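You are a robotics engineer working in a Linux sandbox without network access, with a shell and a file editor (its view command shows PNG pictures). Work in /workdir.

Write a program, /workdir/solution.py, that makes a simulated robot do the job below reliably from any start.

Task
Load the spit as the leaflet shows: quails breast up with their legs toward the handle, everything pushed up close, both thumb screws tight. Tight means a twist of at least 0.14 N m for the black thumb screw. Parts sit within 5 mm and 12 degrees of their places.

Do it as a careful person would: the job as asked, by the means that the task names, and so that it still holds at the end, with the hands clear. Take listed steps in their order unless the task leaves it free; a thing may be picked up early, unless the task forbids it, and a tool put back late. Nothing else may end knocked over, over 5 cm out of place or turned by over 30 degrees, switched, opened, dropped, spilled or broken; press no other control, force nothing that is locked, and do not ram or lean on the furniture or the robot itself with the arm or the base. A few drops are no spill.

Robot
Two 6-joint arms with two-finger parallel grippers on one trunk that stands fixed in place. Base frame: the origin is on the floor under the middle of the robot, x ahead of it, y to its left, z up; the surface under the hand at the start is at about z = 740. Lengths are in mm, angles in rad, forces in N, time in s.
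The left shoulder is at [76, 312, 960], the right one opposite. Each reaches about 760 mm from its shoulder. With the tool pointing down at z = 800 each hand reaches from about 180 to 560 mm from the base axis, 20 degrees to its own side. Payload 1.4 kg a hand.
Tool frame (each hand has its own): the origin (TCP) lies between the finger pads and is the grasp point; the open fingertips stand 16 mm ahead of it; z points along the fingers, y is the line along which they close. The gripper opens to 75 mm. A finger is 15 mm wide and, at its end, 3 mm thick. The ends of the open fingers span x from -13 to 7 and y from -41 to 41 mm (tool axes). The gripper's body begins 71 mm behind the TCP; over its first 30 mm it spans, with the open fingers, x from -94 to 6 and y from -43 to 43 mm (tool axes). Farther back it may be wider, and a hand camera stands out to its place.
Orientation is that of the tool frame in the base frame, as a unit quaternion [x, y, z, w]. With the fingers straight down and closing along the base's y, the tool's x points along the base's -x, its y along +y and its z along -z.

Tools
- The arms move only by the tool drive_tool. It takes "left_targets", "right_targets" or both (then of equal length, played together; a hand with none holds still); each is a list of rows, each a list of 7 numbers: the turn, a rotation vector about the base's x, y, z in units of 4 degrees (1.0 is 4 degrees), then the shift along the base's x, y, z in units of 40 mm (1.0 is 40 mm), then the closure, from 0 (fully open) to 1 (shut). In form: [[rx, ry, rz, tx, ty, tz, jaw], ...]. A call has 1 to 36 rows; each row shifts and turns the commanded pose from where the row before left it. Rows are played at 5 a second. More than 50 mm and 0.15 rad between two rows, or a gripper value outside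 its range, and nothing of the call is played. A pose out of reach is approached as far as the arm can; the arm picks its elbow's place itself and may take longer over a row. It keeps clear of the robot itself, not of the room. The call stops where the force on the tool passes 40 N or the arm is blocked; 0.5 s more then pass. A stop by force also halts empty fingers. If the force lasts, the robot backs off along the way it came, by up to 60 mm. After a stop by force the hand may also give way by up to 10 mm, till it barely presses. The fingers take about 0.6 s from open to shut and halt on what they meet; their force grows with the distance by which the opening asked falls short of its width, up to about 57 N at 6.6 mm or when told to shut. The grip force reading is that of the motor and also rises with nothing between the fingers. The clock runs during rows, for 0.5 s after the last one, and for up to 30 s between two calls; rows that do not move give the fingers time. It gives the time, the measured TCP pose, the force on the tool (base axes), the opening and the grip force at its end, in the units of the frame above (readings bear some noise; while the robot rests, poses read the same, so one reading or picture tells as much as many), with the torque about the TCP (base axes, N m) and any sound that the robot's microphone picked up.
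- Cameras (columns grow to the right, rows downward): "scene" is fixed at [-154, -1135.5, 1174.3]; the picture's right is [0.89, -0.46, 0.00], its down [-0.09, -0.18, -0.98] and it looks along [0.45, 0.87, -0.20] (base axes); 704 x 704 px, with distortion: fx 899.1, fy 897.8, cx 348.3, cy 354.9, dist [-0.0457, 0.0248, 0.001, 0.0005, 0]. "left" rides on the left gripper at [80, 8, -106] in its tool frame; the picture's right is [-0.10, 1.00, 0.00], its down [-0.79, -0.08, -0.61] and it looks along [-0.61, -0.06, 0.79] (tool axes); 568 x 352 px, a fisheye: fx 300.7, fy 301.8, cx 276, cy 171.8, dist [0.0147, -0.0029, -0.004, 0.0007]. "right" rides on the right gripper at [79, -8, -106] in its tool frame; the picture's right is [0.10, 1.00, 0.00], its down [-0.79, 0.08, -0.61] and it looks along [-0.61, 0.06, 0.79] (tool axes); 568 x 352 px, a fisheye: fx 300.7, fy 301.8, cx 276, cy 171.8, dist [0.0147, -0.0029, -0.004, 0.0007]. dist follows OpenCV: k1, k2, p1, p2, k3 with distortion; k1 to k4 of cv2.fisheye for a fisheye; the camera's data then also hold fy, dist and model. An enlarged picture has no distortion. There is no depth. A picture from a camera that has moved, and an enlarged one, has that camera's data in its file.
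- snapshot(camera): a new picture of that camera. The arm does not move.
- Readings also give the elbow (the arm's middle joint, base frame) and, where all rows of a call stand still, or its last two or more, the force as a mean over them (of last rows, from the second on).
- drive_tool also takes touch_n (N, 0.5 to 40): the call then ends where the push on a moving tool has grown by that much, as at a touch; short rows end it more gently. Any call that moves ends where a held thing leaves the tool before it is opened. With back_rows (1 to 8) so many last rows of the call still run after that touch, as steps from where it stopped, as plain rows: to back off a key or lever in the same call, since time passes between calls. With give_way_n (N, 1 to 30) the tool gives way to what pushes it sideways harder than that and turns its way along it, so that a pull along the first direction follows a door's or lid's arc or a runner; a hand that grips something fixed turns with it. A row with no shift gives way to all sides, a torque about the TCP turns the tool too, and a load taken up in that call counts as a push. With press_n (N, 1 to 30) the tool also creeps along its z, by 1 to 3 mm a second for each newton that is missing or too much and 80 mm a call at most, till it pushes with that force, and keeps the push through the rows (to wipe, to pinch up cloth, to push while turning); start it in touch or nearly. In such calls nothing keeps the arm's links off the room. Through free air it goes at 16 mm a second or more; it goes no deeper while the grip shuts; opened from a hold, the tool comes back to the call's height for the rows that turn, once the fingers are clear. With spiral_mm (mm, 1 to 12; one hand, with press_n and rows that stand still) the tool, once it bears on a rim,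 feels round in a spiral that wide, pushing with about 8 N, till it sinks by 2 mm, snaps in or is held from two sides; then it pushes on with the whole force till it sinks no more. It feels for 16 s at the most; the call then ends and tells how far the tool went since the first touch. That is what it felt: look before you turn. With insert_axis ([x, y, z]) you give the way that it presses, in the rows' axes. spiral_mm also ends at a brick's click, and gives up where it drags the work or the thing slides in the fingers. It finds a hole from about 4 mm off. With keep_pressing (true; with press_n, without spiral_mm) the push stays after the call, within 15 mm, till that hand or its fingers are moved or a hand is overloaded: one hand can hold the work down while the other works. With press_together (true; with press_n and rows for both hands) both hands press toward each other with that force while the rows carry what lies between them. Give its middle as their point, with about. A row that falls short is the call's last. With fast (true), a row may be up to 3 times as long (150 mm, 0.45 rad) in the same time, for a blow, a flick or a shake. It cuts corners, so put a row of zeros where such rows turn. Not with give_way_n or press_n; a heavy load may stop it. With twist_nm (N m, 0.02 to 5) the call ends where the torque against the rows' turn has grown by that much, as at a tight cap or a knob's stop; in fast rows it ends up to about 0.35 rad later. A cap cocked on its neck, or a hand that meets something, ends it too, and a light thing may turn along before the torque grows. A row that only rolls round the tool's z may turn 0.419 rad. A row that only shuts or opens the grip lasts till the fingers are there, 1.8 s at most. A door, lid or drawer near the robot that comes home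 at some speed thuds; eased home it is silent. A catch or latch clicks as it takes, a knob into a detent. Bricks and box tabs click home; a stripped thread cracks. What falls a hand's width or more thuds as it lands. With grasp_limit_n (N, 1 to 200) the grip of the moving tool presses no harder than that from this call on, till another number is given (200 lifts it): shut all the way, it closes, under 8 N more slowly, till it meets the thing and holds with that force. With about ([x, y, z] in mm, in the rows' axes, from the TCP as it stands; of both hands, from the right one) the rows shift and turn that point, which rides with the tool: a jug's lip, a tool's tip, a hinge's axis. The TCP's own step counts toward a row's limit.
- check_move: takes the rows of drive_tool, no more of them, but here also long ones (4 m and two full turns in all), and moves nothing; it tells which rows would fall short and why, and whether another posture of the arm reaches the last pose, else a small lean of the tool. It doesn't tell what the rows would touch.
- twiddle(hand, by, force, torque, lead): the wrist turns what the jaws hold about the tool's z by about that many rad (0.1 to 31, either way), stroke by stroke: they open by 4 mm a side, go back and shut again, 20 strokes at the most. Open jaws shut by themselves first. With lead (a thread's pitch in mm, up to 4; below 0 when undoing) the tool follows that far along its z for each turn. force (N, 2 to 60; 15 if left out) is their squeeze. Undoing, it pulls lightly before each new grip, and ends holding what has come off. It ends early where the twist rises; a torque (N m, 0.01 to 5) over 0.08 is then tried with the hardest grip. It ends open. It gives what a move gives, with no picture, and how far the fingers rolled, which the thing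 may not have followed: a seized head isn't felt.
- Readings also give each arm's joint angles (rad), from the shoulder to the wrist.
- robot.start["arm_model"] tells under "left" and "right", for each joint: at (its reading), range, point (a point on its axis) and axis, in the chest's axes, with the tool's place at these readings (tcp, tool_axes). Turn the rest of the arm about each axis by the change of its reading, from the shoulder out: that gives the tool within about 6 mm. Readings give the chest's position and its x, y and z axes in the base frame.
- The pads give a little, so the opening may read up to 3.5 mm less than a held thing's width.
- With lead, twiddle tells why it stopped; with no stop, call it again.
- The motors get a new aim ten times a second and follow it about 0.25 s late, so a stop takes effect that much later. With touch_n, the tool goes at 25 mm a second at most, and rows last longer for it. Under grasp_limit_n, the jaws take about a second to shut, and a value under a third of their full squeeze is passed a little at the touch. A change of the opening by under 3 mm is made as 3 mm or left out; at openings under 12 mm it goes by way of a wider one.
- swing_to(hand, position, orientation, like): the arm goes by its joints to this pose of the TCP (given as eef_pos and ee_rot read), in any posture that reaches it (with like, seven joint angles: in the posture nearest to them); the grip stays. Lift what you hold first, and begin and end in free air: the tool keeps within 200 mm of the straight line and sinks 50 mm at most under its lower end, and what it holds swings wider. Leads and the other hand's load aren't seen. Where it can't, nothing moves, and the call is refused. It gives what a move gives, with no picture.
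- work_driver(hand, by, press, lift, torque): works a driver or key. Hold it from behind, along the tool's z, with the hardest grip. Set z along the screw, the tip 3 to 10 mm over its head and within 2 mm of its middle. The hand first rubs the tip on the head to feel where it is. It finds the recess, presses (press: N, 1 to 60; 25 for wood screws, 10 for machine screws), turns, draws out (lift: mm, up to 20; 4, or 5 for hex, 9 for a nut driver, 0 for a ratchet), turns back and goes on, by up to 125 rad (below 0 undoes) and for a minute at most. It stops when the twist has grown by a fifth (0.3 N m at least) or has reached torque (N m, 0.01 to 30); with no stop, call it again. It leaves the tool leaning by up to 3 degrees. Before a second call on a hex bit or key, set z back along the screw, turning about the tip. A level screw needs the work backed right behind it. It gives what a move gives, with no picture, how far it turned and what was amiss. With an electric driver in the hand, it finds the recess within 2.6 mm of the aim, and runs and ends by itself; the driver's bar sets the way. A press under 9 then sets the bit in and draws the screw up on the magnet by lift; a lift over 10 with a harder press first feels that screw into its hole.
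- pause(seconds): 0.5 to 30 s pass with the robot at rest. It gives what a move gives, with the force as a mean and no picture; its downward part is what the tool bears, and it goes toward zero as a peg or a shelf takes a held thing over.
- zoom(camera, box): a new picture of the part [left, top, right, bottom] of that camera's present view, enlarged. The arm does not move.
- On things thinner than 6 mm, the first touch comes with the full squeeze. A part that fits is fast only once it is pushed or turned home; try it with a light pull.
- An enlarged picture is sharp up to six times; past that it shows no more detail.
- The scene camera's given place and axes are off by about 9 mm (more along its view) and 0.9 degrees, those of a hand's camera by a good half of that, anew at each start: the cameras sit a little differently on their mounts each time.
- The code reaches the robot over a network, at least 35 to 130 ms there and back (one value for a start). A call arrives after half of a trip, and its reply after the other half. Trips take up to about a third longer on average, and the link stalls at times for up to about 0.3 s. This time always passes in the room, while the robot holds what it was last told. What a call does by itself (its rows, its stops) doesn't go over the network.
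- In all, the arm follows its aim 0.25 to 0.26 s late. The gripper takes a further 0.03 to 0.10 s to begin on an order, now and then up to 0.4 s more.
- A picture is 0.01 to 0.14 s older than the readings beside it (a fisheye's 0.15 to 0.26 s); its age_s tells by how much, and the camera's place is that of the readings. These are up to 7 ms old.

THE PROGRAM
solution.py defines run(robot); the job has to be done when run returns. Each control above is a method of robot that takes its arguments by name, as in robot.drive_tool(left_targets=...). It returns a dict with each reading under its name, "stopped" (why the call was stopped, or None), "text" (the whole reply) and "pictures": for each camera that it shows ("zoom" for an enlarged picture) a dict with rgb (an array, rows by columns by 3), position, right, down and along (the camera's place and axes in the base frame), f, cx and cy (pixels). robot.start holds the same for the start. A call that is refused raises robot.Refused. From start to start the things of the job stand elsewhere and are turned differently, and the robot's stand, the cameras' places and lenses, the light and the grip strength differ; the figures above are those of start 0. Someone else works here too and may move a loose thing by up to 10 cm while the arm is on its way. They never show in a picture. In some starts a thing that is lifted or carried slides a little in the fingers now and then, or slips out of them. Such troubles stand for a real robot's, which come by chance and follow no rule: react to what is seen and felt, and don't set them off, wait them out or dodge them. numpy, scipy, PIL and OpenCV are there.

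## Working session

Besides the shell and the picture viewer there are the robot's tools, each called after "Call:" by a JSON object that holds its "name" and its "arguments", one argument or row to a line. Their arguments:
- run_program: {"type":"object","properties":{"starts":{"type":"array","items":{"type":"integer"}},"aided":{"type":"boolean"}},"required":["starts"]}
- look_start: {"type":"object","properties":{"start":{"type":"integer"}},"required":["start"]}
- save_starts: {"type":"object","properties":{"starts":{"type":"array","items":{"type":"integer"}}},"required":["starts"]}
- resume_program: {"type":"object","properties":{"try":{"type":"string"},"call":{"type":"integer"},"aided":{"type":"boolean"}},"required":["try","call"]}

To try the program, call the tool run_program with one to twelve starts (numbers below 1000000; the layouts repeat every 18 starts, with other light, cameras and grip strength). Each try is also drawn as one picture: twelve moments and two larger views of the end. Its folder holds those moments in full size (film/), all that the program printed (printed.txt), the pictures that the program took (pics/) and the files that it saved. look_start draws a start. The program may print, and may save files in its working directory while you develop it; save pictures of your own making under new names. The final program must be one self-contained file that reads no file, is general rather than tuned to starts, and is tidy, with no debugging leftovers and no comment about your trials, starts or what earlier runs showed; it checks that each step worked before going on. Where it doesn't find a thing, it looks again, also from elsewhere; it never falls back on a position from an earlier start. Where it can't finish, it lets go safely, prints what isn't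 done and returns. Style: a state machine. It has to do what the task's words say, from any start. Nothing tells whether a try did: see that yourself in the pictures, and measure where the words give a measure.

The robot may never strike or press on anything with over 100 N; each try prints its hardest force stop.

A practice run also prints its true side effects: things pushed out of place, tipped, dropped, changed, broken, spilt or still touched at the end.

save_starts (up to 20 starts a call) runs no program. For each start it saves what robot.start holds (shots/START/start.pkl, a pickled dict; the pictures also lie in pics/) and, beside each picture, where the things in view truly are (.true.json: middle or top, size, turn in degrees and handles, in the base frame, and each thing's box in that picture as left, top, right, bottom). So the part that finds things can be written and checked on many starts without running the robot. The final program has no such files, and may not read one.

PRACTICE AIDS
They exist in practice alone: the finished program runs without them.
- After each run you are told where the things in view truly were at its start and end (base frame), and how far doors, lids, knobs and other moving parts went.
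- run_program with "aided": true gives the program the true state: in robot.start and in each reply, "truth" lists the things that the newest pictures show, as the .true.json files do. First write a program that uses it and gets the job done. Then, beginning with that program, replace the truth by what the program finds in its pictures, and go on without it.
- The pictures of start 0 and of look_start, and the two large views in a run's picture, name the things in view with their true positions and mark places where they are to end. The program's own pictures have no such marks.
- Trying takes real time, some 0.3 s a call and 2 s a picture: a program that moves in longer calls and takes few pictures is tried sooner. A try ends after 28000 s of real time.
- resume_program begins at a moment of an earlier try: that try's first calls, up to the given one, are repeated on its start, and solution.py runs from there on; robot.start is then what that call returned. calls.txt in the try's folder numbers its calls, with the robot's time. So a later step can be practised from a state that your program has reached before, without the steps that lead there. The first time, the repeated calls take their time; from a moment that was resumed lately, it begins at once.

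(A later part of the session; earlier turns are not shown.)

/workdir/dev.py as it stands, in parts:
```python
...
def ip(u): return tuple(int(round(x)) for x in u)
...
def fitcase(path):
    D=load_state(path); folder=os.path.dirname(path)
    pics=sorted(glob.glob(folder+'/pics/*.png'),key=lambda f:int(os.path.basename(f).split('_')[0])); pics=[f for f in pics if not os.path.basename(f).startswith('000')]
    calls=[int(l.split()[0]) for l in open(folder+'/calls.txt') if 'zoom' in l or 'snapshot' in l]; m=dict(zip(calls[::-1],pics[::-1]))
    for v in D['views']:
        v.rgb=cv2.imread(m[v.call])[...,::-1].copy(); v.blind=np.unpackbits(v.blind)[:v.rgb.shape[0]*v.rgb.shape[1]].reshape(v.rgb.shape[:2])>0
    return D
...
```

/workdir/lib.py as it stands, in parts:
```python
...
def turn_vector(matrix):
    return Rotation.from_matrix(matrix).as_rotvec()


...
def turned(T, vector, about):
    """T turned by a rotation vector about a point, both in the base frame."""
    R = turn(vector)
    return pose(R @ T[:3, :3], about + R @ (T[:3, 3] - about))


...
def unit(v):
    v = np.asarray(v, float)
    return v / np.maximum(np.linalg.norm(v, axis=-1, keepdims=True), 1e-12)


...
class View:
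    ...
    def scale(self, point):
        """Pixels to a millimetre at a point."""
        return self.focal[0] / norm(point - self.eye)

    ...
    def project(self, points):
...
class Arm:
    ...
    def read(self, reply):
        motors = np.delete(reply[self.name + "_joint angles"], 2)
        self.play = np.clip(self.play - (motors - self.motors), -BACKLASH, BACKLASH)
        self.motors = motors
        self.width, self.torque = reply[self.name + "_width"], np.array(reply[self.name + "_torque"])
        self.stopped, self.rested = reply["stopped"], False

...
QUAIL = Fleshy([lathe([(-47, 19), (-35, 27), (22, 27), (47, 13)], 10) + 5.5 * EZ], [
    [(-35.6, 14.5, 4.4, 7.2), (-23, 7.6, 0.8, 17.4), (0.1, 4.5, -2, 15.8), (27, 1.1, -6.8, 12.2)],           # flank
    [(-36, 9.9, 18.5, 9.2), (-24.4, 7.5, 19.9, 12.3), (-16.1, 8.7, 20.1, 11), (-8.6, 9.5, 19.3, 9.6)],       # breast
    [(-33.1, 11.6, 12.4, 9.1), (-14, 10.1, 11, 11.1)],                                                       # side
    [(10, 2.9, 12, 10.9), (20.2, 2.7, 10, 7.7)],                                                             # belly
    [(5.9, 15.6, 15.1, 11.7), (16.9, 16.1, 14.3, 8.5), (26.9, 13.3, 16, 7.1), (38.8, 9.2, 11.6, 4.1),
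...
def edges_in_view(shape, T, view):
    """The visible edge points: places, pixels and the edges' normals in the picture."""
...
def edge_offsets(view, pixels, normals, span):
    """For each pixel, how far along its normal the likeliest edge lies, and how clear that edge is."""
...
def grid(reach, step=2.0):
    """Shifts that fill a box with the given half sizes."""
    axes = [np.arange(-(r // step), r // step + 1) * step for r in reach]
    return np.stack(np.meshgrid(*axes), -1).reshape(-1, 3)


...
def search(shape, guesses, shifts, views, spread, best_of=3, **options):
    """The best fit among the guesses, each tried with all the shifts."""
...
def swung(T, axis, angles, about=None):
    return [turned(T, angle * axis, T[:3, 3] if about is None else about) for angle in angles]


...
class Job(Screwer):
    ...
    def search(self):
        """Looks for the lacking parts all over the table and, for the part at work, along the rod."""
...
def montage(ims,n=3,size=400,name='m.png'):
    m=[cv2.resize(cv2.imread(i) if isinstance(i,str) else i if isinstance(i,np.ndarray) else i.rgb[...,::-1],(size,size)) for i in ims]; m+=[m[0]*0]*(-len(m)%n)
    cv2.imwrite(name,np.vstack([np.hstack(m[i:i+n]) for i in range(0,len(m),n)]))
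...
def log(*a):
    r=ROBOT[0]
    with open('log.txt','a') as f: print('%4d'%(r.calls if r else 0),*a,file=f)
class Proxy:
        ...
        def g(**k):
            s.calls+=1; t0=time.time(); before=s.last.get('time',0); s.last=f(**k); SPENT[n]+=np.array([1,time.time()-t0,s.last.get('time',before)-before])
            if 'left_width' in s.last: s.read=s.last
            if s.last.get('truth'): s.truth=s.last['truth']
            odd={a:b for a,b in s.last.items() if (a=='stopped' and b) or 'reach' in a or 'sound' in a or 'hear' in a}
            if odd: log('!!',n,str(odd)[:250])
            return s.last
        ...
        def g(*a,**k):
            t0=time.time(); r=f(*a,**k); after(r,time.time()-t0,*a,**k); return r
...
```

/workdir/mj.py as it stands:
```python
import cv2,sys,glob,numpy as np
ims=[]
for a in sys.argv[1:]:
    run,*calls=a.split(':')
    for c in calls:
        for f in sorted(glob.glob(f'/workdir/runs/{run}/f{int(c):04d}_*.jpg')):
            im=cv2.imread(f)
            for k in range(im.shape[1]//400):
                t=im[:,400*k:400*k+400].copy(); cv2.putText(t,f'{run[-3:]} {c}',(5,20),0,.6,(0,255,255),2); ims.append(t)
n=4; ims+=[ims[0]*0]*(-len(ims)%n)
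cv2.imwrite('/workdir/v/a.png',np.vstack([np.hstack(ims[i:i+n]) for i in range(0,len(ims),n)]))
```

```bash
cd /workdir && grep -h "check_hold quail\|took .* quail\|fit_on_rod quail" runs/046_start{2,7,9,15,17}/log.txt | cut -c1-160
```

```text
 289   took right quail 53.8 [-4.0 -0.6 6.9] x[-57.3 0.0 0.0] z[0.0 11.4 -56.2]
 292   check_hold quail 0.56 [390.1 -289.2 783.3] y-92.7 r[0.5 0.0 -6.3] d[-0.9 1.8 -1.3] TRUE [389, -288, 789] y-92 t1
 292   check_hold quail 0.68 [390.2 -289.9 782.0] y-92.5 r[0.0 21.4 -1.6] d[-1.0 2.1 -3.8] TRUE [389, -288, 789] y-92 t1
 359   took right quail 48.4 [-10.1 12.3 -10.4] x[57.0 3.7 -4.6] z[5.9 -35.8 44.3]
 418   took right quail 54.9 [-4.0 -3.7 13.2] x[57.3 0.0 0.0] z[0.0 23.4 -52.3]
 421   check_hold quail 0.68 [386.3 -165.3 782.9] y-99.4 r[1.8 1.4 -5.0] d[-2.2 1.8 -0.2] TRUE [386, -167, 790] y-100 t0
 426   check_hold quail 0.67 [589.1 -209.6 816.4] y-89.6 r[1.1 -0.5 0.1] d[-0.7 0.2 -1.4] TRUE [590, -213, 825] y-90 t1
 437   fit_on_rod quail 0.66 [590.3 -78.6 814.8] y-91.1 r[1.8 -0.1 -1.4] d[-0.4 2.0 -3.0] TRUE [589, -80, 824] y-92 t3
 452   fit_on_rod quail 0.64 [586.8 -77.7 819.4] y-92.7 r[-0.6 -0.6 -3.1] d[-0.9 -1.6 1.7] TRUE [589, -78, 824] y-93 t0
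 463   took left quail 56.9 [3.1 -2.2 5.9] x[54.7 -12.7 11.2] z[16.9 41.1 -36.1]
 465   fit_on_rod quail 0.58 [590.2 -76.3 815.5] y-91.0 r[-8.7 0.3 -1.3] d[-1.3 1.7 -2.3] TRUE [592, -78, 824] y-94 t2
 476   fit_on_rod quail 0.65 [592.2 155.1 817.3] y-90.6 r[2.4 0.5 -0.9] d[0.2 5.2 -0.6] TRUE [594, 153, 825] y-94 t8
 508   fit_on_rod quail 0.61 [585.6 199.0 819.5] y-93.3 r[2.5 -0.5 -3.6] d[1.0 -1.3 1.7] TRUE [590, 197, 824] y-94 t0
 560   took right quail 54.7 [-3.1 0.0 6.9] x[-54.7 0.0 16.9] z[-16.9 0.0 -54.7]
 563   check_hold quail 0.29 [374.4 -332.6 786.2] y-97.3 r[-0.7 0.7 1.4] d[1.9 0.5 -1.6] TRUE [375, -335, 786] y-99 t20
 563   check_hold quail 0.39 [376.0 -335.0 787.2] y-93.9 r[3.0 40.7 3.6] d[3.5 2.5 -4.8] TRUE [375, -335, 786] y-99 t20
 601   took right quail 55.8 [-4.0 -3.7 13.2] x[57.3 0.0 0.0] z[0.0 23.4 -52.3]
 604   check_hold quail 0.50 [365.5 -337.9 785.7] y-105.8 r[1.5 1.3 -5.5] d[3.3 -2.7 -2.3] TRUE [372, -332, 791] y-102 t1
 604   check_hold quail 0.57 [370.2 -333.3 783.6] y-101.9 r[-2.5 -39.0 -11.7] d[1.6 0.4 -2.5] TRUE [372, -332, 791] y-102 t1
 641   took right quail 53.2 [-2.3 0.0 6.5] x[47.3 0.0 -32.4] z[-32.4 0.0 -47.3]
 644   check_hold quail 0.46 [368.2 -329.4 789.1] y-108.1 r[-3.2 1.1 -5.2] d[-0.6 -1.2 0.4] TRUE [371, -330, 790] y-102 t4
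 644   check_hold quail 0.57 [367.2 -327.2 784.8] y-101.9 r[-0.4 -17.4 1.2] d[-1.5 -2.6 -2.1] TRUE [371, -330, 790] y-102 t4
 649   check_hold quail 0.66 [536.2 -159.7 821.3] y-90.6 r[-0.1 0.2 -0.4] d[-1.2 0.2 -1.1] TRUE [540, -162, 829] y-91 t2
 362   took right quail 54.0 [-4.0 0.0 7.0] x[-57.3 0.0 0.0] z[0.0 0.0 -57.3]
 365   check_hold quail 0.50 [356.2 -370.8 788.3] y-96.2 r[0.2 0.5 -0.1] d[0.3 -0.0 -1.1] TRUE [358, -371, 792] y-96 t0
 365   check_hold quail 0.55 [354.8 -371.7 786.1] y-95.2 r[-0.0 21.8 0.8] d[0.4 -1.4 -5.7] TRUE [358, -371, 792] y-96 t0
 370   check_hold quail 0.53 [532.3 -362.0 816.4] y-88.6 r[-0.0 -0.9 1.1] d[0.9 -1.5 -2.3] TRUE [535, -362, 823] y-89 t1
 370   check_hold quail 0.63 [532.7 -363.8 814.4] y-89.3 r[0.1 20.8 0.1] d[0.8 -1.1 -7.2] TRUE [535, -362, 823] y-89 t1
 385   fit_on_rod quail 0.51 [535.2 -109.0 817.5] y-90.8 r[1.3 -0.0 -0.9] d[-2.5 -0.6 -1.0] TRUE [537, -109, 824] y-91 t1
 401   fit_on_rod quail 0.80 [533.4 -112.1 819.1] y-90.1 r[0.0 0.2 -0.2] d[0.3 -2.1 0.6] TRUE [538, -112, 824] y-90 t0
 410   took right quail 56.6 [4.0 -1.9 6.3] x[57.3 0.0 0.0] z[0.0 36.9 -43.8]
 412   fit_on_rod quail 0.61 [535.7 -111.2 814.1] y-89.7 r[1.1 -0.1 0.2] d[-0.9 0.2 -4.5] TRUE [538, -112, 825] y-90 t1
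 418   fit_on_rod quail 0.70 [539.4 8.1 814.4] y-92.7 r[0.5 0.3 -2.8] d[0.1 4.0 -3.4] TRUE [543, 7, 824] y-94 t3
 435   fit_on_rod quail 0.69 [535.1 10.9 819.0] y-91.1 r[0.8 0.4 -1.2] d[-1.2 -0.3 1.3] TRUE [540, 9, 824] y-91 t0
 444   took left quail 56.2 [4.0 -1.6 6.6] x[-57.3 0.0 0.0] z[0.0 29.9 -48.8]
 446   fit_on_rod quail 0.59 [538.0 8.3 816.0] y-91.6 r[0.9 -0.2 -1.6] d[2.6 2.8 -1.8] TRUE [541, 9, 824] y-91 t0
 450   fit_on_rod quail 0.61 [529.7 7.5 816.3] y-89.7 r[0.8 -0.1 0.2] d[0.4 -5.8 -1.4] TRUE [533, 9, 825] y-90 t2
 480   fit_on_rod quail 0.74 [534.9 47.1 819.6] y-93.1 r[-0.3 0.1 -3.2] d[-0.9 -0.3 2.0] TRUE [540, 47, 824] y-93 t0
 315   took right quail 54.0 [-4.0 0.0 7.0] x[-57.3 0.0 0.0] z[0.0 0.0 -57.3]
 318   check_hold quail 0.67 [288.0 -278.1 786.8] y-88.4 r[-0.0 -0.8 0.4] d[2.9 0.5 -2.3] TRUE [291, -276, 794] y-88 t0
 323   check_hold quail 0.69 [483.1 -164.5 817.4] y-90.1 r[0.4 -0.1 0.0] d[0.4 0.1 -0.6] TRUE [487, -163, 826] y-90 t1
 334   fit_on_rod quail 0.62 [485.9 -61.9 815.8] y-90.3 r[0.1 -0.7 -0.2] d[-0.3 1.2 -2.6] TRUE [490, -60, 824] y-90 t1
 347   fit_on_rod quail 0.76 [485.0 -61.1 818.3] y-90.0 r[1.6 0.2 0.2] d[-0.8 0.3 -0.1] TRUE [490, -60, 824] y-90 t0
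 355   took left quail 57.6 [4.0 -1.9 6.3] x[-57.3 0.0 0.0] z[0.0 36.9 -43.8]
 357   fit_on_rod quail 0.56 [488.7 -60.7 815.9] y-90.6 r[0.5 -0.4 -0.5] d[-0.5 4.4 -2.7] TRUE [493, -59, 824] y-90 t1
 368   fit_on_rod quail 0.61 [487.5 209.7 817.2] y-90.4 r[-3.1 -0.3 -0.2] d[0.8 2.2 -2.6] TRUE [491, 213, 825] y-90 t3
 381   fit_on_rod quail 0.61 [480.9 212.8 817.7] y-92.5 r[2.5 -0.5 -2.3] d[-0.9 -4.6 -2.1] TRUE [485, 214, 825] y-92 t1
 409   fit_on_rod quail 0.74 [485.8 246.8 820.5] y-90.5 r[0.1 -0.1 -0.3] d[0.4 0.6 0.6] TRUE [491, 247, 824] y-91 t0
 515   fit_on_rod quail 0.53 [489.0 246.0 817.4] y-88.9 r[-6.4 -0.2 1.2] d[0.9 3.7 -2.6] TRUE [492, 247, 824] y-91 t0
 531   took right quail 52.8 [-4.0 -0.6 6.9] x[57.3 0.0 0.0] z[0.0 11.4 -56.2]
 534   check_hold quail 0.64 [289.3 -153.8 786.0] y-103.4 r[0.9 -0.4 -6.5] d[1.6 0.4 -1.6] TRUE [293, -154, 793] y-103 t1
 539   check_hold quail 0.69 [483.7 -162.5 818.0] y-89.9 r[0.9 -0.4 0.2] d[-0.8 -0.2 -0.5] TRUE [488, -162, 826] y-90 t0
 549   fit_on_rod quail 0.67 [485.2 -8.6 814.9] y-90.9 r[2.5 0.1 -0.8] d[-0.6 0.3 -3.8] TRUE [490, -9, 826] y-91 t2
 564   fit_on_rod quail 0.78 [485.4 -5.5 820.2] y-89.8 r[1.0 -0.4 0.4] d[-0.2 0.7 1.5] TRUE [491, -6, 824] y-90 t0
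 575   took left quail 55.5 [-4.0 -3.7 13.2] x[-57.3 0.0 0.0] z[0.0 23.4 -52.3]
 577   fit_on_rod quail 0.55 [488.4 -5.9 816.1] y-96.3 r[2.3 -0.1 -6.1] d[0.4 3.9 -2.7] TRUE [492, -4, 824] y-97 t1
 583   fit_on_rod quail 0.61 [485.4 96.7 817.1] y-92.5 r[1.0 -0.4 -2.4] d[0.5 0.3 -2.1] TRUE [489, 98, 824] y-93 t1
 611   fit_on_rod quail 0.76 [482.3 139.2 820.1] y-92.3 r[1.2 -0.2 -2.2] d[1.3 -3.0 0.7] TRUE [488, 139, 824] y-93 t0
 670   fit_on_rod quail 0.76 [483.7 138.8 819.4] y-91.1 r[0.6 -0.3 -0.9] d[0.4 -1.2 0.1] TRUE [489, 139, 824] y-91 t0
 688   took right quail 54.0 [-4.0 -0.6 6.9] x[57.3 0.0 0.0] z[0.0 11.4 -56.2]
 691   check_hold quail 0.62 [294.2 -27.3 783.1] y-94.2 r[0.5 -0.3 -5.7] d[-0.4 0.1 -2.9] TRUE [298, -27, 790] y-94 t1
 696   check_hold quail 0.72 [482.8 -161.0 819.5] y-89.9 r[0.6 -0.3 0.3] d[-0.9 -0.3 -1.5] TRUE [487, -161, 828] y-90 t1
 708   fit_on_rod quail 0.68 [485.0 -11.9 815.3] y-91.5 r[1.8 -0.1 -1.4] d[-0.3 0.1 -3.4] TRUE [490, -13, 825] y-91 t1
 725   fit_on_rod quail 0.62 [485.0 -11.6 820.5] y-90.2 r[-0.3 0.1 -0.0] d[-0.6 0.5 1.8] TRUE [491, -13, 824] y-90 t0
 735   took left quail 56.2 [-4.0 -3.7 13.2] x[-57.3 0.0 0.0] z[0.0 23.4 -52.3]
 737   fit_on_rod quail 0.60 [487.7 -13.3 817.5] y-93.8 r[0.8 -0.4 -3.7] d[1.8 3.0 -1.2] TRUE [492, -13, 824] y-94 t1
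 741   fit_on_rod quail 0.58 [485.5 -10.9 817.4] y-93.0 r[0.8 -0.2 -2.8] d[-0.4 0.8 -1.3] TRUE [489, -10, 824] y-94 t1
 767   fit_on_rod quail 0.76 [483.3 30.9 820.2] y-93.4 r[0.2 -0.4 -3.2] d[2.3 -1.5 1.3] TRUE [489, 31, 824] y-94 t0
 945   fit_on_rod quail 0.63 [485.0 30.4 817.8] y-90.6 r[0.6 -0.2 -0.4] d[0.5 0.2 -1.1] TRUE [490, 31, 824] y-91 t0
1001   fit_on_rod quail 0.79 [485.0 32.4 820.0] y-91.2 r[0.0 -0.5 -1.0] d[-1.9 0.4 1.1] TRUE [490, 31, 824] y-91 t0
1007   fit_on_rod quail 0.76 [483.0 139.2 820.9] y-90.3 r[-0.3 -0.1 -0.1] d[-0.4 -1.7 1.5] TRUE [488, 139, 824] y-91 t0
1013   fit_on_rod quail 0.77 [486.3 247.3 821.0] y-90.5 r[6.3 -0.3 -0.4] d[-1.3 -0.7 1.0] TRUE [492, 247, 824] y-91 t0
 551   took right quail 53.8 [-4.0 -0.6 6.9] x[-57.3 0.0 0.0] z[0.0 11.4 -56.2]
 554   check_hold quail 0.49 [416.4 -192.2 783.8] y-86.5 r[0.8 1.1 -6.5] d[-1.3 2.8 -0.8] TRUE [419, -193, 788] y-85 t2
 554   check_hold quail 0.48 [415.7 -191.7 781.4] y-89.0 r[-1.6 13.7 -4.5] d[-3.0 2.5 -4.0] TRUE [419, -193, 788] y-85 t2
 559   check_hold quail 0.45 [582.3 -310.7 816.1] y-89.6 r[0.6 -1.1 0.5] d[0.3 0.1 -0.8] TRUE [585, -311, 821] y-89 t2
 559   check_hold quail 0.48 [582.2 -310.3 815.2] y-89.9 r[-1.3 18.4 4.2] d[-1.0 0.1 -2.7] TRUE [585, -311, 821] y-89 t2
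 575   fit_on_rod quail 0.58 [581.8 -122.1 815.8] y-88.8 r[3.4 -0.3 1.2] d[0.3 -3.8 -3.2] TRUE [586, -122, 824] y-90 t2
 589   fit_on_rod quail 0.71 [581.6 -121.4 820.3] y-89.4 r[0.9 -0.0 0.6] d[-0.8 -4.0 1.4] TRUE [587, -121, 824] y-89 t0
 596   fit_on_rod quail 0.71 [581.8 -121.9 819.3] y-89.5 r[-1.6 -0.5 0.5] d[0.5 -3.5 0.5] TRUE [587, -121, 824] y-89 t0
 601   took right quail 56.2 [5.7 -1.9 5.6] x[-47.3 -24.3 21.4] z[-32.4 35.5 -31.2]
 603   fit_on_rod quail 0.52 [586.9 -121.4 818.5] y-89.3 r[-5.3 -0.3 0.7] d[-0.5 1.1 -0.4] TRUE [592, -121, 825] y-89 t3
 610   fit_on_rod quail 0.58 [586.7 57.0 818.4] y-91.2 r[7.0 0.3 -1.2] d[-0.6 1.1 -0.8] TRUE [590, 56, 824] y-89 t2
 639   fit_on_rod quail 0.70 [585.3 96.6 820.1] y-87.8 r[1.2 -0.3 2.1] d[1.1 -0.3 0.9] TRUE [590, 96, 824] y-88 t0
 712   fit_on_rod quail 0.73 [585.2 97.3 819.8] y-87.9 r[0.2 -0.1 2.1] d[-0.6 -0.1 0.6] TRUE [590, 97, 824] y-88 t0
 730   took right quail 53.4 [-4.0 -0.6 6.9] x[-57.3 0.0 0.0] z[0.0 11.4 -56.2]
 733   check_hold quail 0.55 [427.0 -319.0 783.3] y-94.7 r[0.6 0.6 -5.6] d[3.1 0.5 -0.4] TRUE [430, -319, 788] y-95 t1
 733   check_hold quail 0.55 [427.0 -319.0 783.2] y-94.7 r[-0.5 23.0 -1.2] d[3.3 1.1 -3.5] TRUE [430, -319, 788] y-95 t1
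 738   check_hold quail 0.59 [586.8 -311.7 819.2] y-89.3 r[0.9 -1.3 0.6] d[0.7 -0.3 -1.6] TRUE [590, -311, 826] y-90 t0
 750   fit_on_rod quail 0.55 [582.7 -128.9 815.4] y-91.1 r[-0.3 -0.5 -1.1] d[0.5 -3.0 -3.6] TRUE [588, -128, 825] y-92 t1
 766   fit_on_rod quail 0.73 [584.2 -127.4 820.1] y-90.5 r[-0.1 -0.2 -0.5] d[-1.0 -1.3 1.1] TRUE [589, -128, 824] y-90 t0
 772   took right quail 56.2 [4.9 -1.5 6.4] x[-54.7 -8.9 14.4] z[-16.9 28.6 -46.7]
 774   fit_on_rod quail 0.69 [588.2 -127.7 815.6] y-90.6 r[3.5 -0.5 -0.6] d[0.4 2.6 -3.4] TRUE [590, -128, 824] y-91 t0
 780   fit_on_rod quail 0.70 [585.5 -54.3 815.7] y-94.3 r[1.4 -0.3 -4.3] d[1.1 -0.1 -3.3] TRUE [588, -54, 825] y-95 t2
 812   fit_on_rod quail 0.55 [587.0 -11.8 820.5] y-90.2 r[1.3 0.2 -0.2] d[3.3 1.4 1.4] TRUE [592, -11, 824] y-90 t0
```

```bash
cd /workdir && python3 - <<'EOF'
import glob,re
rows=[]
for f in sorted(glob.glob('runs/*/log.txt')):
    L=open(f).read().split('\n')
    for i,l in enumerate(L):
        if 'took' in l and 'quail' in l:
            nxt=[x for x in L[i+1:i+4] if 'check_hold' in x or 'fit_on_rod' in x or 'TROUBLE' in x]
            prev=[x for x in L[max(i-3,0):i] if ' take quail' in x]
            if nxt and prev:
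                m=re.search(r'TRUE.*',nxt[0])
                rows.append((l.split('quail')[1].split(None,1)[1],l.split('quail')[1].split()[0],f[5:-8],l.split()[0],nxt[0].split()[3] if 'check' in nxt[0] else nxt[0][:50],m.group(0).split()[-1] if m else ''))
for r in sorted(rows): print(*r)
EOF
python3 mj.py 046_start0:422:463:468 046_start7:563:604:644:649 046_start9:365:370 046_start17:554:559 046_start15:318
```

```text
[-10.1 12.3 -10.4] x[57.0 3.7 -4.6] z[5.9 -35.8 44.3] 48.4 046_start2 359  361 TROUBLE Dropped the quail has slipped out of  
[-2.3 0.0 6.5] x[47.3 0.0 -32.4] z[-32.4 0.0 -47.3] 53.2 046_start7 641 0.46 t4
[-3.1 -3.4 11.1] x[-55.2 -15.2 -1.4] z[-3.6 18.1 -54.2] 53.5 046_start0 572  573 TROUBLE Trouble no clear way for the left arm 
[-3.1 0.0 6.9] x[-54.7 0.0 16.9] z[-16.9 0.0 -54.7] 54.3 046_start0 419 0.31 t29
[-3.1 0.0 6.9] x[-54.7 0.0 16.9] z[-16.9 0.0 -54.7] 54.4 044_start7 287 0.55 t0
[-3.1 0.0 6.9] x[-54.7 0.0 16.9] z[-16.9 0.0 -54.7] 54.6 044_start8 270 0.65 t0
[-3.1 0.0 6.9] x[-54.7 0.0 16.9] z[-16.9 0.0 -54.7] 54.7 043_start7 527 0.57 t1
[-3.1 0.0 6.9] x[-54.7 0.0 16.9] z[-16.9 0.0 -54.7] 54.7 046_start7 560 0.29 t20
[-3.1 0.0 6.9] x[-54.7 0.0 16.9] z[-16.9 0.0 -54.7] 54.9 044_start8 519 0.23 t31
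[-4.0 -0.6 6.9] x[-57.3 0.0 0.0] z[0.0 11.4 -56.2] 52.6 045_start17 832 0.52 t0
[-4.0 -0.6 6.9] x[-57.3 0.0 0.0] z[0.0 11.4 -56.2] 53.4 046_start17 730 0.55 t1
[-4.0 -0.6 6.9] x[-57.3 0.0 0.0] z[0.0 11.4 -56.2] 53.8 045_start17 633 0.48 t1
[-4.0 -0.6 6.9] x[-57.3 0.0 0.0] z[0.0 11.4 -56.2] 53.8 046_start17 551 0.49 t2
[-4.0 -0.6 6.9] x[-57.3 0.0 0.0] z[0.0 11.4 -56.2] 53.8 046_start2 289 0.56 t1
[-4.0 -0.6 6.9] x[57.3 0.0 0.0] z[0.0 11.4 -56.2] 52.8 046_start15 531 0.64 t1
[-4.0 -0.6 6.9] x[57.3 0.0 0.0] z[0.0 11.4 -56.2] 54.0 046_start15 688 0.62 t1
[-4.0 -3.7 13.2] x[57.3 0.0 0.0] z[0.0 23.4 -52.3] 54.3 046_start0 460 0.48 t1
[-4.0 -3.7 13.2] x[57.3 0.0 0.0] z[0.0 23.4 -52.3] 54.9 046_start2 418 0.68 t0
[-4.0 -3.7 13.2] x[57.3 0.0 0.0] z[0.0 23.4 -52.3] 55.8 046_start7 601 0.50 t1
[-4.0 0.0 7.0] x[-57.3 0.0 0.0] z[0.0 0.0 -57.3] 53.7 045_start11 566 0.50 t1
[-4.0 0.0 7.0] x[-57.3 0.0 0.0] z[0.0 0.0 -57.3] 54.0 046_start15 315 0.67 t0
[-4.0 0.0 7.0] x[-57.3 0.0 0.0] z[0.0 0.0 -57.3] 54.0 046_start9 362 0.50 t0
[-4.0 0.0 7.0] x[-57.3 0.0 0.0] z[0.0 0.0 -57.3] 54.6 044_start6 347 0.57 t1
[-4.0 0.0 7.0] x[-57.3 0.0 0.0] z[0.0 0.0 -57.3] 54.7 045_start11 375 0.57 t1
[-5.4 -0.9 8.3] x[-56.3 -0.1 -10.8] z[10.4 16.4 -53.9] 53.5 046_start0 532  533 TROUBLE Trouble no clear way for the left arm 
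[-5.6 -2.9 11.7] x[-55.9 5.4 -11.3] z[12.5 23.9 -50.5] 55.1 046_start0 635  636 TROUBLE Trouble no clear way for the left arm 
[3.1 -1.8 6.2] x[-54.7 10.9 -13.0] z[16.9 35.3 -41.9] 56.4 043_start7 575 0.53 t3
```

View /workdir/v/a.png

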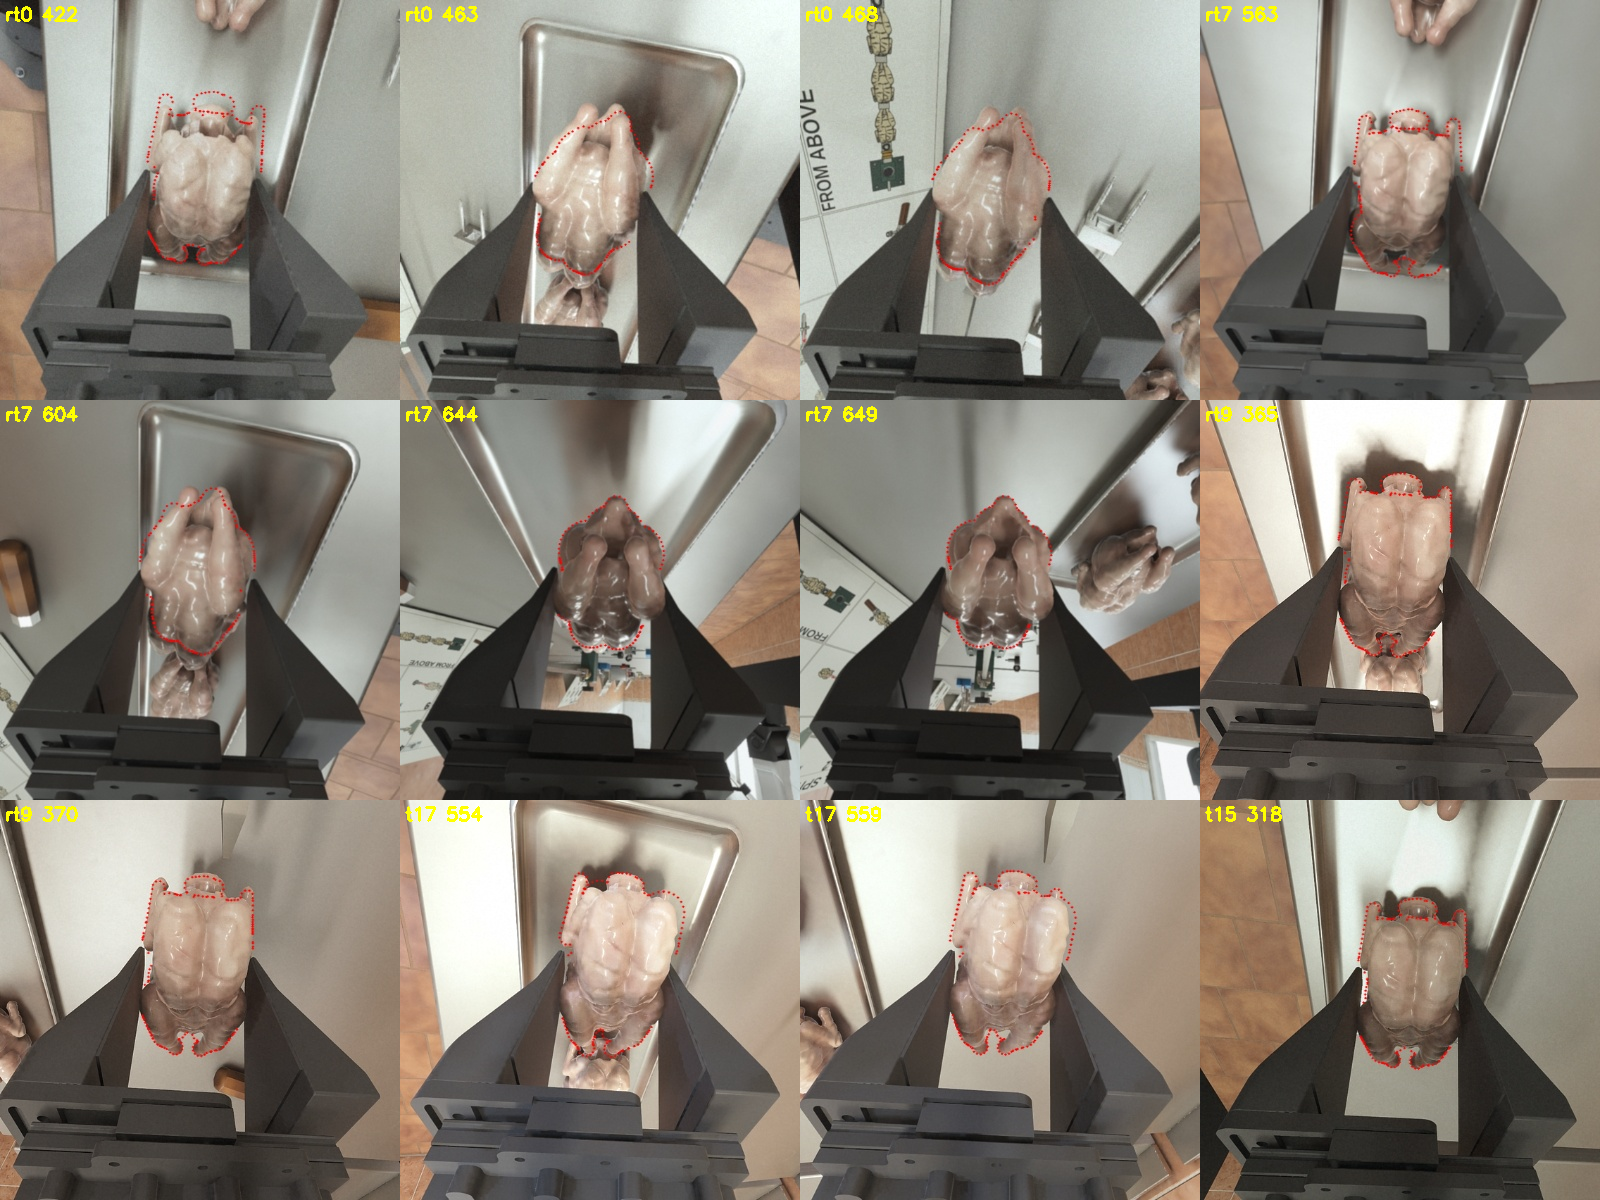

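```bash
cd /workdir && cat > t30.py <<'EOF'
from dev import *
cases=[(0,422),(0,463),(0,468),(7,563),(7,604),(7,644),(7,649),(9,365),(9,370),(17,554),(17,559),(17,733),(17,738),(2,292),(2,421),(15,318),(15,534)]
ims=[]
for s,c in cases:
    D=fitcase(f'runs/046_start{s}/f{c:04d}_check_hold_qu.pkl'); g=D['guesses']; v=D['views']
    T0=g[4] if len(g)>5 else g[0]
    # pivot axis
    ax=unit(turn_vector(g[5][:3,:3]@g[4][:3,:3].T)) if len(g)>5 else T0[:3,1]
    out=[]; Ts=[]
    for a in np.arange(-5,6)*.1:
        gs=[turned(T,a*ax,T0[:3,3]) for T in swung(T0,T0[:3,2],(0,-.1,.1,-.2,.2))]
        T,f=search(QUAIL,gs,grid([6,6,3],1.5)@T0[:3,:3].T,v,(.05,.01,.08,3,3,3),2,spans=(5,5,4,4,3,3,2.5,2.5,2,2,1.5,1.2),view_slack=.05)
        out.append(f); Ts.append(T)
    print(s,c,D['truth'][-4:],' '.join('%.2f'%f for f in out),flush=True)
    T=Ts[5]; im=v[0].rgb[...,::-1].copy(); p,u,n=edges_in_view(QUAIL,T,v[0]); sc=v[0].scale(T[:3,3]); o,cl=edge_offsets(v[0],u,n,1.2*sc)
    for a,oo,cc in zip(u,o,cl): cv2.circle(im,ip(a),1,(0,255,0) if cc>.5 and abs(oo)/sc<.63 else (0,0,255) if cc>.5 else (255,0,0),-1)
    m=v[0].project(T[:3,3]); h=int(55*sc); ims.append(cv2.getRectSubPix(im,(2*h,2*h),tuple(map(float,m))))
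montage(ims[:15],5,380,'v/a.png')
EOF
timeout 500 python3 t30.py
```

```text
0 422  t29 0.28 0.30 0.26 0.31 0.33 0.27 0.29 0.29 0.34 0.38 0.42
0 463 6 t1 0.39 0.43 0.45 0.41 0.35 0.46 0.53 0.50 0.51 0.48 0.46
0 468 1 t1 0.41 0.41 0.38 0.38 0.34 0.52 0.54 0.49 0.50 0.51 0.49
7 563  t20 0.31 0.27 0.29 0.27 0.29 0.31 0.30 0.35 0.40 0.36 0.37
7 604 2 t1 0.50 0.46 0.44 0.48 0.43 0.51 0.71 0.52 0.55 0.57 0.58
7 644 2 t4 0.29 0.35 0.34 0.44 0.56 0.45 0.46 0.42 0.35 0.42 0.40
7 649 1 t2 0.36 0.50 0.49 0.42 0.57 0.65 0.59 0.42 0.39 0.32 0.30
9 365 6 t0 0.47 0.48 0.50 0.43 0.57 0.53 0.43 0.39 0.41 0.34 0.39
9 370 9 t1 0.34 0.34 0.37 0.39 0.43 0.54 0.40 0.37 0.36 0.32 0.31
17 554 5 t2 0.33 0.40 0.42 0.47 0.51 0.41 0.34 0.30 0.33 0.39 0.32
17 559 9 t2 0.30 0.29 0.30 0.35 0.48 0.43 0.34 0.37 0.29 0.29 0.29
17 733 5 t1 0.35 0.47 0.35 0.40 0.47 0.61 0.43 0.41 0.43 0.39 0.28
17 738 0 t0 0.23 0.26 0.32 0.37 0.52 0.55 0.39 0.32 0.32 0.28 0.28
2 292 2 t1 0.19 0.36 0.38 0.41 0.55 0.56 0.44 0.46 0.42 0.38 0.29
2 421 0 t0 0.56 0.56 0.53 0.68 0.60 0.66 0.47 0.43 0.38 0.42 0.48
15 318 8 t0 0.41 0.37 0.36 0.42 0.59 0.57 0.47 0.48 0.41 0.33 0.38
15 534 3 t1 0.44 0.50 0.53 0.59 0.53 0.72 0.48 0.53 0.56 0.43 0.49
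```

View /workdir/v/a.png

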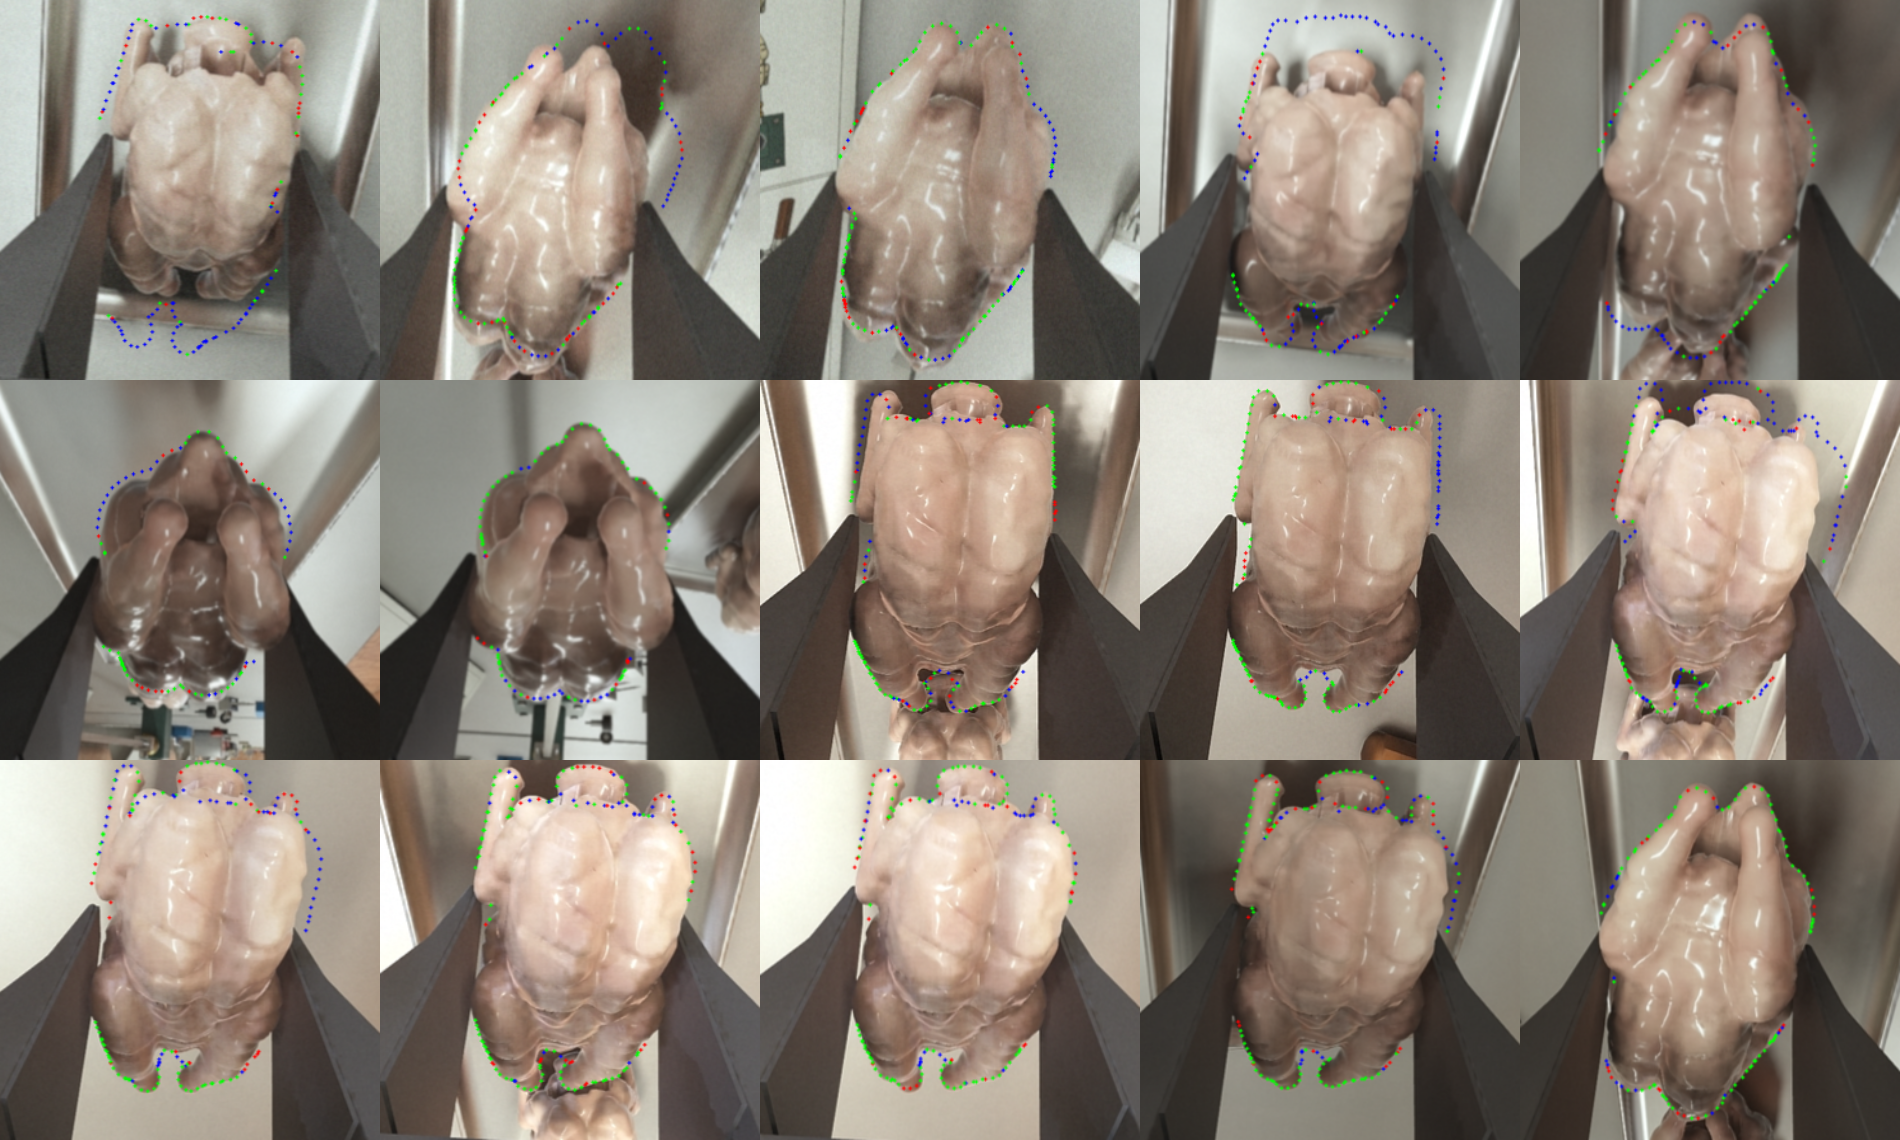

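```bash
cd /workdir && ./L 046 1 222 366 165; echo; ./L 046 2 280 392 165
```

```text
 222 CHECK inspect (56s) call 222 t 375.3
 222 STATE inspect bearing
 229   rod_error [-0.8 -0.0 -0.6]
 229   rod_error [0.0 0.0 -0.0]
 229   fit_on_rod bearing 0.76 [485.1 227.3 822.2] y-89.9 r[0.8 -0.0 -0.1] d[4.8 0.0 -0.2] TRUE [490, 228, 819] y90 t0
 229   on rod bearing [12.1 0.0 -0.2] x[57.3 -0.1 0.0] z[-0.0 -0.8 57.3] roll 1 TRUE [490, 228, 819] y90 t0
 230 CHECK clear (14s) call 230 t 386.1
 230 STATE clear end fork
 230 CHECK fetch (0s) call 230 t 386.1
 230 STATE fetch end fork
 236   observe end fork 0.78 [421.6 349.2 751.9] y144.8 r[-0.9 0.1 -1.7] d[-1.0 0.0 0.5] TRUE [412, 361, 756] y145 t0
 236   best_mount inf end fork [421.6 349.2 751.9]
 236   transfer left c1.3 [3.2 -2.8 30.5] x[-42.6 37.2 9.3] z[-7.0 6.1 -56.5] to [330.0 10.0 751.0] x[-28.7 -49.6 0.0] z[0.0 0.0 57.3] 2.1s
 240   take end fork 0.73 [420.9 350.1 751.6] y145.4 r[0.1 -0.2 0.6] d[1.2 -0.3 -0.3] TRUE [412, 361, 756] y145 t0
 244   took left end fork 13.2 [3.2 -2.8 30.5] x[-42.6 37.2 9.3] z[-7.0 6.1 -56.5]
 247 !! drive_tool {'stopped': 'stopped in row 7 (left hand): the held thing left the tool; the commanded pose is now the measured one'}
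 248 TROUBLE Dropped the end fork has slipped out of the left hand ['fetch', 'transfer', 'put_down', 'go', 'travel', 'followed', 'follow']
 248 CHECK recover (65s) call 248 t 428.7
 248 STATE recover end fork
 261   observe end fork 0.15 [343.3 55.9 748.6] y-108.2 r[-0.1 0.2 -7.8] d[-10.4 -7.9 -2.4] TRUE [364, 34, 754] y-23 t90
 262 CHECK clear (27s) call 262 t 450.2
 262 STATE clear end fork
 268   observe end fork 0.83 [342.3 36.1 754.3] y-23.2 r[-0.2 -0.2 -0.5] d[0.2 1.0 0.8] TRUE [364, 34, 754] y-23 t90
 277   slide left 7.3/11.0 r[-0.5 -0.4 -0.1] d[2.6 -3.8 -0.0] 0.0
 281   dragged end fork left [334.1 35.4 781.9] x[-6.6 56.4 -7.5] z[43.0 0.0 -37.8] [-32.2 -13.7 0.0] [308.5 26.6 754.3]
 281 CHECK clear (61s) call 281 t 488.1
 281 STATE clear end fork
 281 CHECK fetch (1s) call 281 t 488.1
 281 STATE fetch end fork
 288   observe end fork 0.18 [320.2 35.6 751.1] y-16.0 r[0.6 -7.1 -1.1] d[7.2 3.2 12.9] TRUE [361, 33, 754] y-23 t90
 288   best_mount inf end fork [338.6 32.9 755.3]
 288   transfer right c2.2 [-2.1 12.6 27.2] x[14.3 -38.9 39.6] z[13.7 -37.2 -41.4] to [470.0 -410.0 751.0] x[-49.6 28.6 0.0] z[0.0 0.0 57.3] 4.5s
 293   take end fork 0.67 [340.6 33.9 754.4] y-22.8 r[0.2 -0.0 0.6] d[1.5 -0.8 -1.8] TRUE [361, 33, 754] y-23 t90
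 298 TROUBLE Trouble the fingers did not get hold of the end fork ['fetch', 'transfer', 'lift', 'take', 'failure']
 298 CHECK recover (57s) call 298 t 527.8
 298 STATE recover end fork
 310   observe end fork 0.65 [340.2 35.0 754.2] y-22.7 r[0.7 0.1 0.2] d[0.7 -1.0 -2.6] TRUE [361, 33, 754] y-23 t90
 311 CHECK clear (32s) call 311 t 552.3
 311 STATE clear end fork
 311 CHECK fetch (1s) call 311 t 552.3
 311 STATE fetch end fork
 317   observe end fork 0.70 [340.1 34.3 755.0] y-22.2 r[-0.2 0.5 0.3] d[0.1 0.8 0.7] TRUE [361, 33, 754] y-23 t90
 317   best_mount inf end fork [340.1 34.3 755.0]
 317 TROUBLE Trouble there is no place to lay the end fork ['_run_code', '<module>', 'fetch', 'transfer', 'plan_transfer']
 318 CHECK recover (23s) call 318 t 570.9
 318 STATE recover end fork
 327   observe end fork 0.60 [340.3 34.1 754.7] y-22.4 r[-0.2 -0.3 0.3] d[0.3 -0.3 0.1] TRUE [361, 33, 754] y-23 t90
 328 CHECK clear (20s) call 328 t 585.8
 328 STATE clear end fork
 328 CHECK fetch (1s) call 328 t 585.8
 328 STATE fetch end fork
 334   observe end fork 0.73 [339.7 33.6 753.1] y-22.4 r[-0.1 0.0 0.4] d[-0.4 -1.7 0.7] TRUE [361, 33, 754] y-23 t90
 334   best_mount inf end fork [339.7 33.6 753.1]
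 334   transfer right c2.4 [-2.3 9.8 24.4] x[-13.6 -42.3 36.2] z[1.1 -37.4 -43.4] to [435.0 -410.0 751.0] x[57.3 0.0 0.0] z[0.0 0.0 57.3] 4.1s
 339   take end fork 0.66 [340.6 35.9 753.6] y-22.5 r[-0.0 -0.1 -0.7] d[0.0 0.5 -2.4] TRUE [361, 33, 754] y-23 t90
 347 TROUBLE Trouble the fingers did not get hold of the end fork ['fetch', 'transfer', 'lift', 'take', 'failure']
 347 CHECK recover (50s) call 347 t 620.4
 347 STATE recover end fork
 359   observe end fork 0.44 [347.5 41.1 757.0] y-6.3 r[0.1 16.1 -0.9] d[4.5 3.9 -9.9] TRUE [370, 44, 754] y-2 t90
 360 CHECK clear (35s) call 360 t 647.5
 360 STATE clear end fork
 366   observe end fork 0.74 [348.8 38.6 755.1] y-1.1 r[-0.5 -0.8 -0.4] d[0.4 0.4 -0.7] TRUE [370, 44, 754] y-2 t90
 366 TROUBLE Trouble there is no place to lay the end fork ['_run_code', '<module>', 'clear', 'transfer', 'plan_transfer']

 283   observe quail 0.69 [391.4 -290.6 766.7] y-85.5 r[0.2 0.1 1.0] d[-0.6 0.2 1.5] TRUE [392, -291, 771] y-86 t0
 283   best_mount 0.4 quail [391.4 -290.6 766.7]
 286   take quail 0.68 [391.9 -290.5 766.3] y-86.4 r[0.4 -0.1 -0.9] d[-0.0 0.5 -0.4] TRUE [392, -291, 771] y-86 t0
 289   took right quail 53.8 [-4.0 -0.6 6.9] x[-57.3 0.0 0.0] z[0.0 11.4 -56.2]
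 292   check_hold quail 0.56 [390.1 -289.2 783.3] y-92.7 r[0.5 0.0 -6.3] d[-0.9 1.8 -1.3] TRUE [389, -288, 789] y-92 t1
 292   check_hold quail 0.68 [390.2 -289.9 782.0] y-92.5 r[0.0 21.4 -1.6] d[-1.0 2.1 -3.8] TRUE [389, -288, 789] y-92 t1
 293 CHECK mount (49s) call 293 t 481.9
 293 STATE mount quail
 294 !! drive_tool {'stopped': 'stopped in row 9 (right hand): the held thing left the tool; the commanded pose is now the measured one'}
 295 TROUBLE Dropped the quail has slipped out of the right hand ['mount', 'thread', 'go', 'travel', 'followed', 'follow']
 295 CHECK recover (9s) call 295 t 487.0
 295 STATE recover quail
 308   observe quail 0.12 [517.5 -276.8 766.1] y-84.4 r[0.2 -0.4 6.6] d[12.4 0.1 4.6] TRUE [548, -296, 762] y-101 t168
 309 CHECK clear (35s) call 309 t 515.1
 309 STATE clear quail
 315   observe quail 0.45 [546.5 -295.9 767.8] y-99.3 r[-0.2 -0.9 -2.2] d[-0.1 1.5 0.8] TRUE [548, -296, 762] y-101 t168
 315 TROUBLE Trouble there is no place to lay the quail ['_run_code', '<module>', 'clear', 'transfer', 'plan_transfer']
 316 CHECK recover (24s) call 316 t 534.3
 316 STATE recover quail
 325   observe quail 0.43 [546.3 -297.1 769.6] y-100.0 r[-0.2 0.1 0.7] d[1.1 0.0 -1.9] TRUE [548, -296, 762] y-101 t168
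 326 CHECK clear (31s) call 326 t 559.1
 326 STATE clear quail
 332   observe quail 0.46 [547.9 -297.4 769.5] y-99.4 r[-0.3 0.0 -0.6] d[0.0 -1.7 0.1] TRUE [548, -296, 762] y-101 t168
 332 TROUBLE Trouble there is no place to lay the quail ['_run_code', '<module>', 'clear', 'transfer', 'plan_transfer']
 333 CHECK recover (20s) call 333 t 576.1
 333 STATE recover quail
 342   observe quail 0.42 [548.1 -296.8 768.8] y-103.5 r[0.4 -0.6 4.1] d[-0.6 -0.1 0.7] TRUE [548, -296, 762] y-101 t168
 343 CHECK clear (25s) call 343 t 596.3
 343 STATE clear quail
 349   observe quail 0.45 [549.5 -297.7 766.0] y-104.0 r[0.2 -0.3 0.4] d[0.6 -1.5 2.8] TRUE [548, -296, 762] y-101 t168
 349   transfer right c3.1 [-10.1 12.3 -10.4] x[57.0 3.7 -4.6] z[5.9 -35.8 44.3] to [400.0 -480.0 767.0] x[-28.6 49.6 0.0] z[49.6 28.6 0.0] 3.8s
 353   take quail 0.41 [546.3 -296.8 765.9] y-100.8 r[-0.3 -0.0 -3.2] d[-0.1 3.3 0.0] TRUE [548, -296, 762] y-101 t168
 358   settle miss 2.2 r[0.2 -0.5 0.1] d[1.6 0.5 1.2] take
 359   took right quail 48.4 [-10.1 12.3 -10.4] x[57.0 3.7 -4.6] z[5.9 -35.8 44.3]
 360 !! drive_tool {'stopped': 'stopped in row 4 (right hand): the held thing left the tool; the commanded pose is now the measured one'}
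 361 TROUBLE Dropped the quail has slipped out of the right hand ['clear', 'transfer', 'lift', 'withdraw', 'glide', 'followed', 'follow']
 361 CHECK recover (65s) call 361 t 632.6
 361 STATE recover quail
 374   observe quail 0.25 [559.0 -303.3 779.9] y-97.1 r[0.3 -0.5 -4.4] d[1.4 -14.4 7.1] TRUE [567, -301, 762] y-98 t168
 375 CHECK clear (35s) call 375 t 659.5
 375 STATE clear quail
 381   observe quail 0.37 [568.7 -300.6 765.6] y-99.2 r[-0.4 -0.0 -0.3] d[-2.4 -1.0 1.1] TRUE [567, -301, 762] y-98 t168
 381   transfer right c3.1 [-6.1 12.5 -10.8] x[57.0 -3.3 4.2] z[-5.4 -35.5 44.7] to [400.0 -445.0 767.0] x[-49.6 28.6 0.0] z[28.6 49.6 0.0] 5.7s
 385   take quail 0.41 [566.7 -298.9 766.6] y-104.2 r[-0.2 -0.0 5.4] d[-1.1 1.2 0.0] TRUE [567, -301, 762] y-98 t168
 389 !! drive_tool {'stopped': 'stopped in row 1 (right hand): the held thing left the tool; the commanded pose is now the measured one'}
 389 TROUBLE Trouble the fingers did not get hold of the quail ['clear', 'transfer', 'lift', 'take', 'failure']
 389 CHECK recover (63s) call 389 t 692.8
 389 STATE recover quail
```

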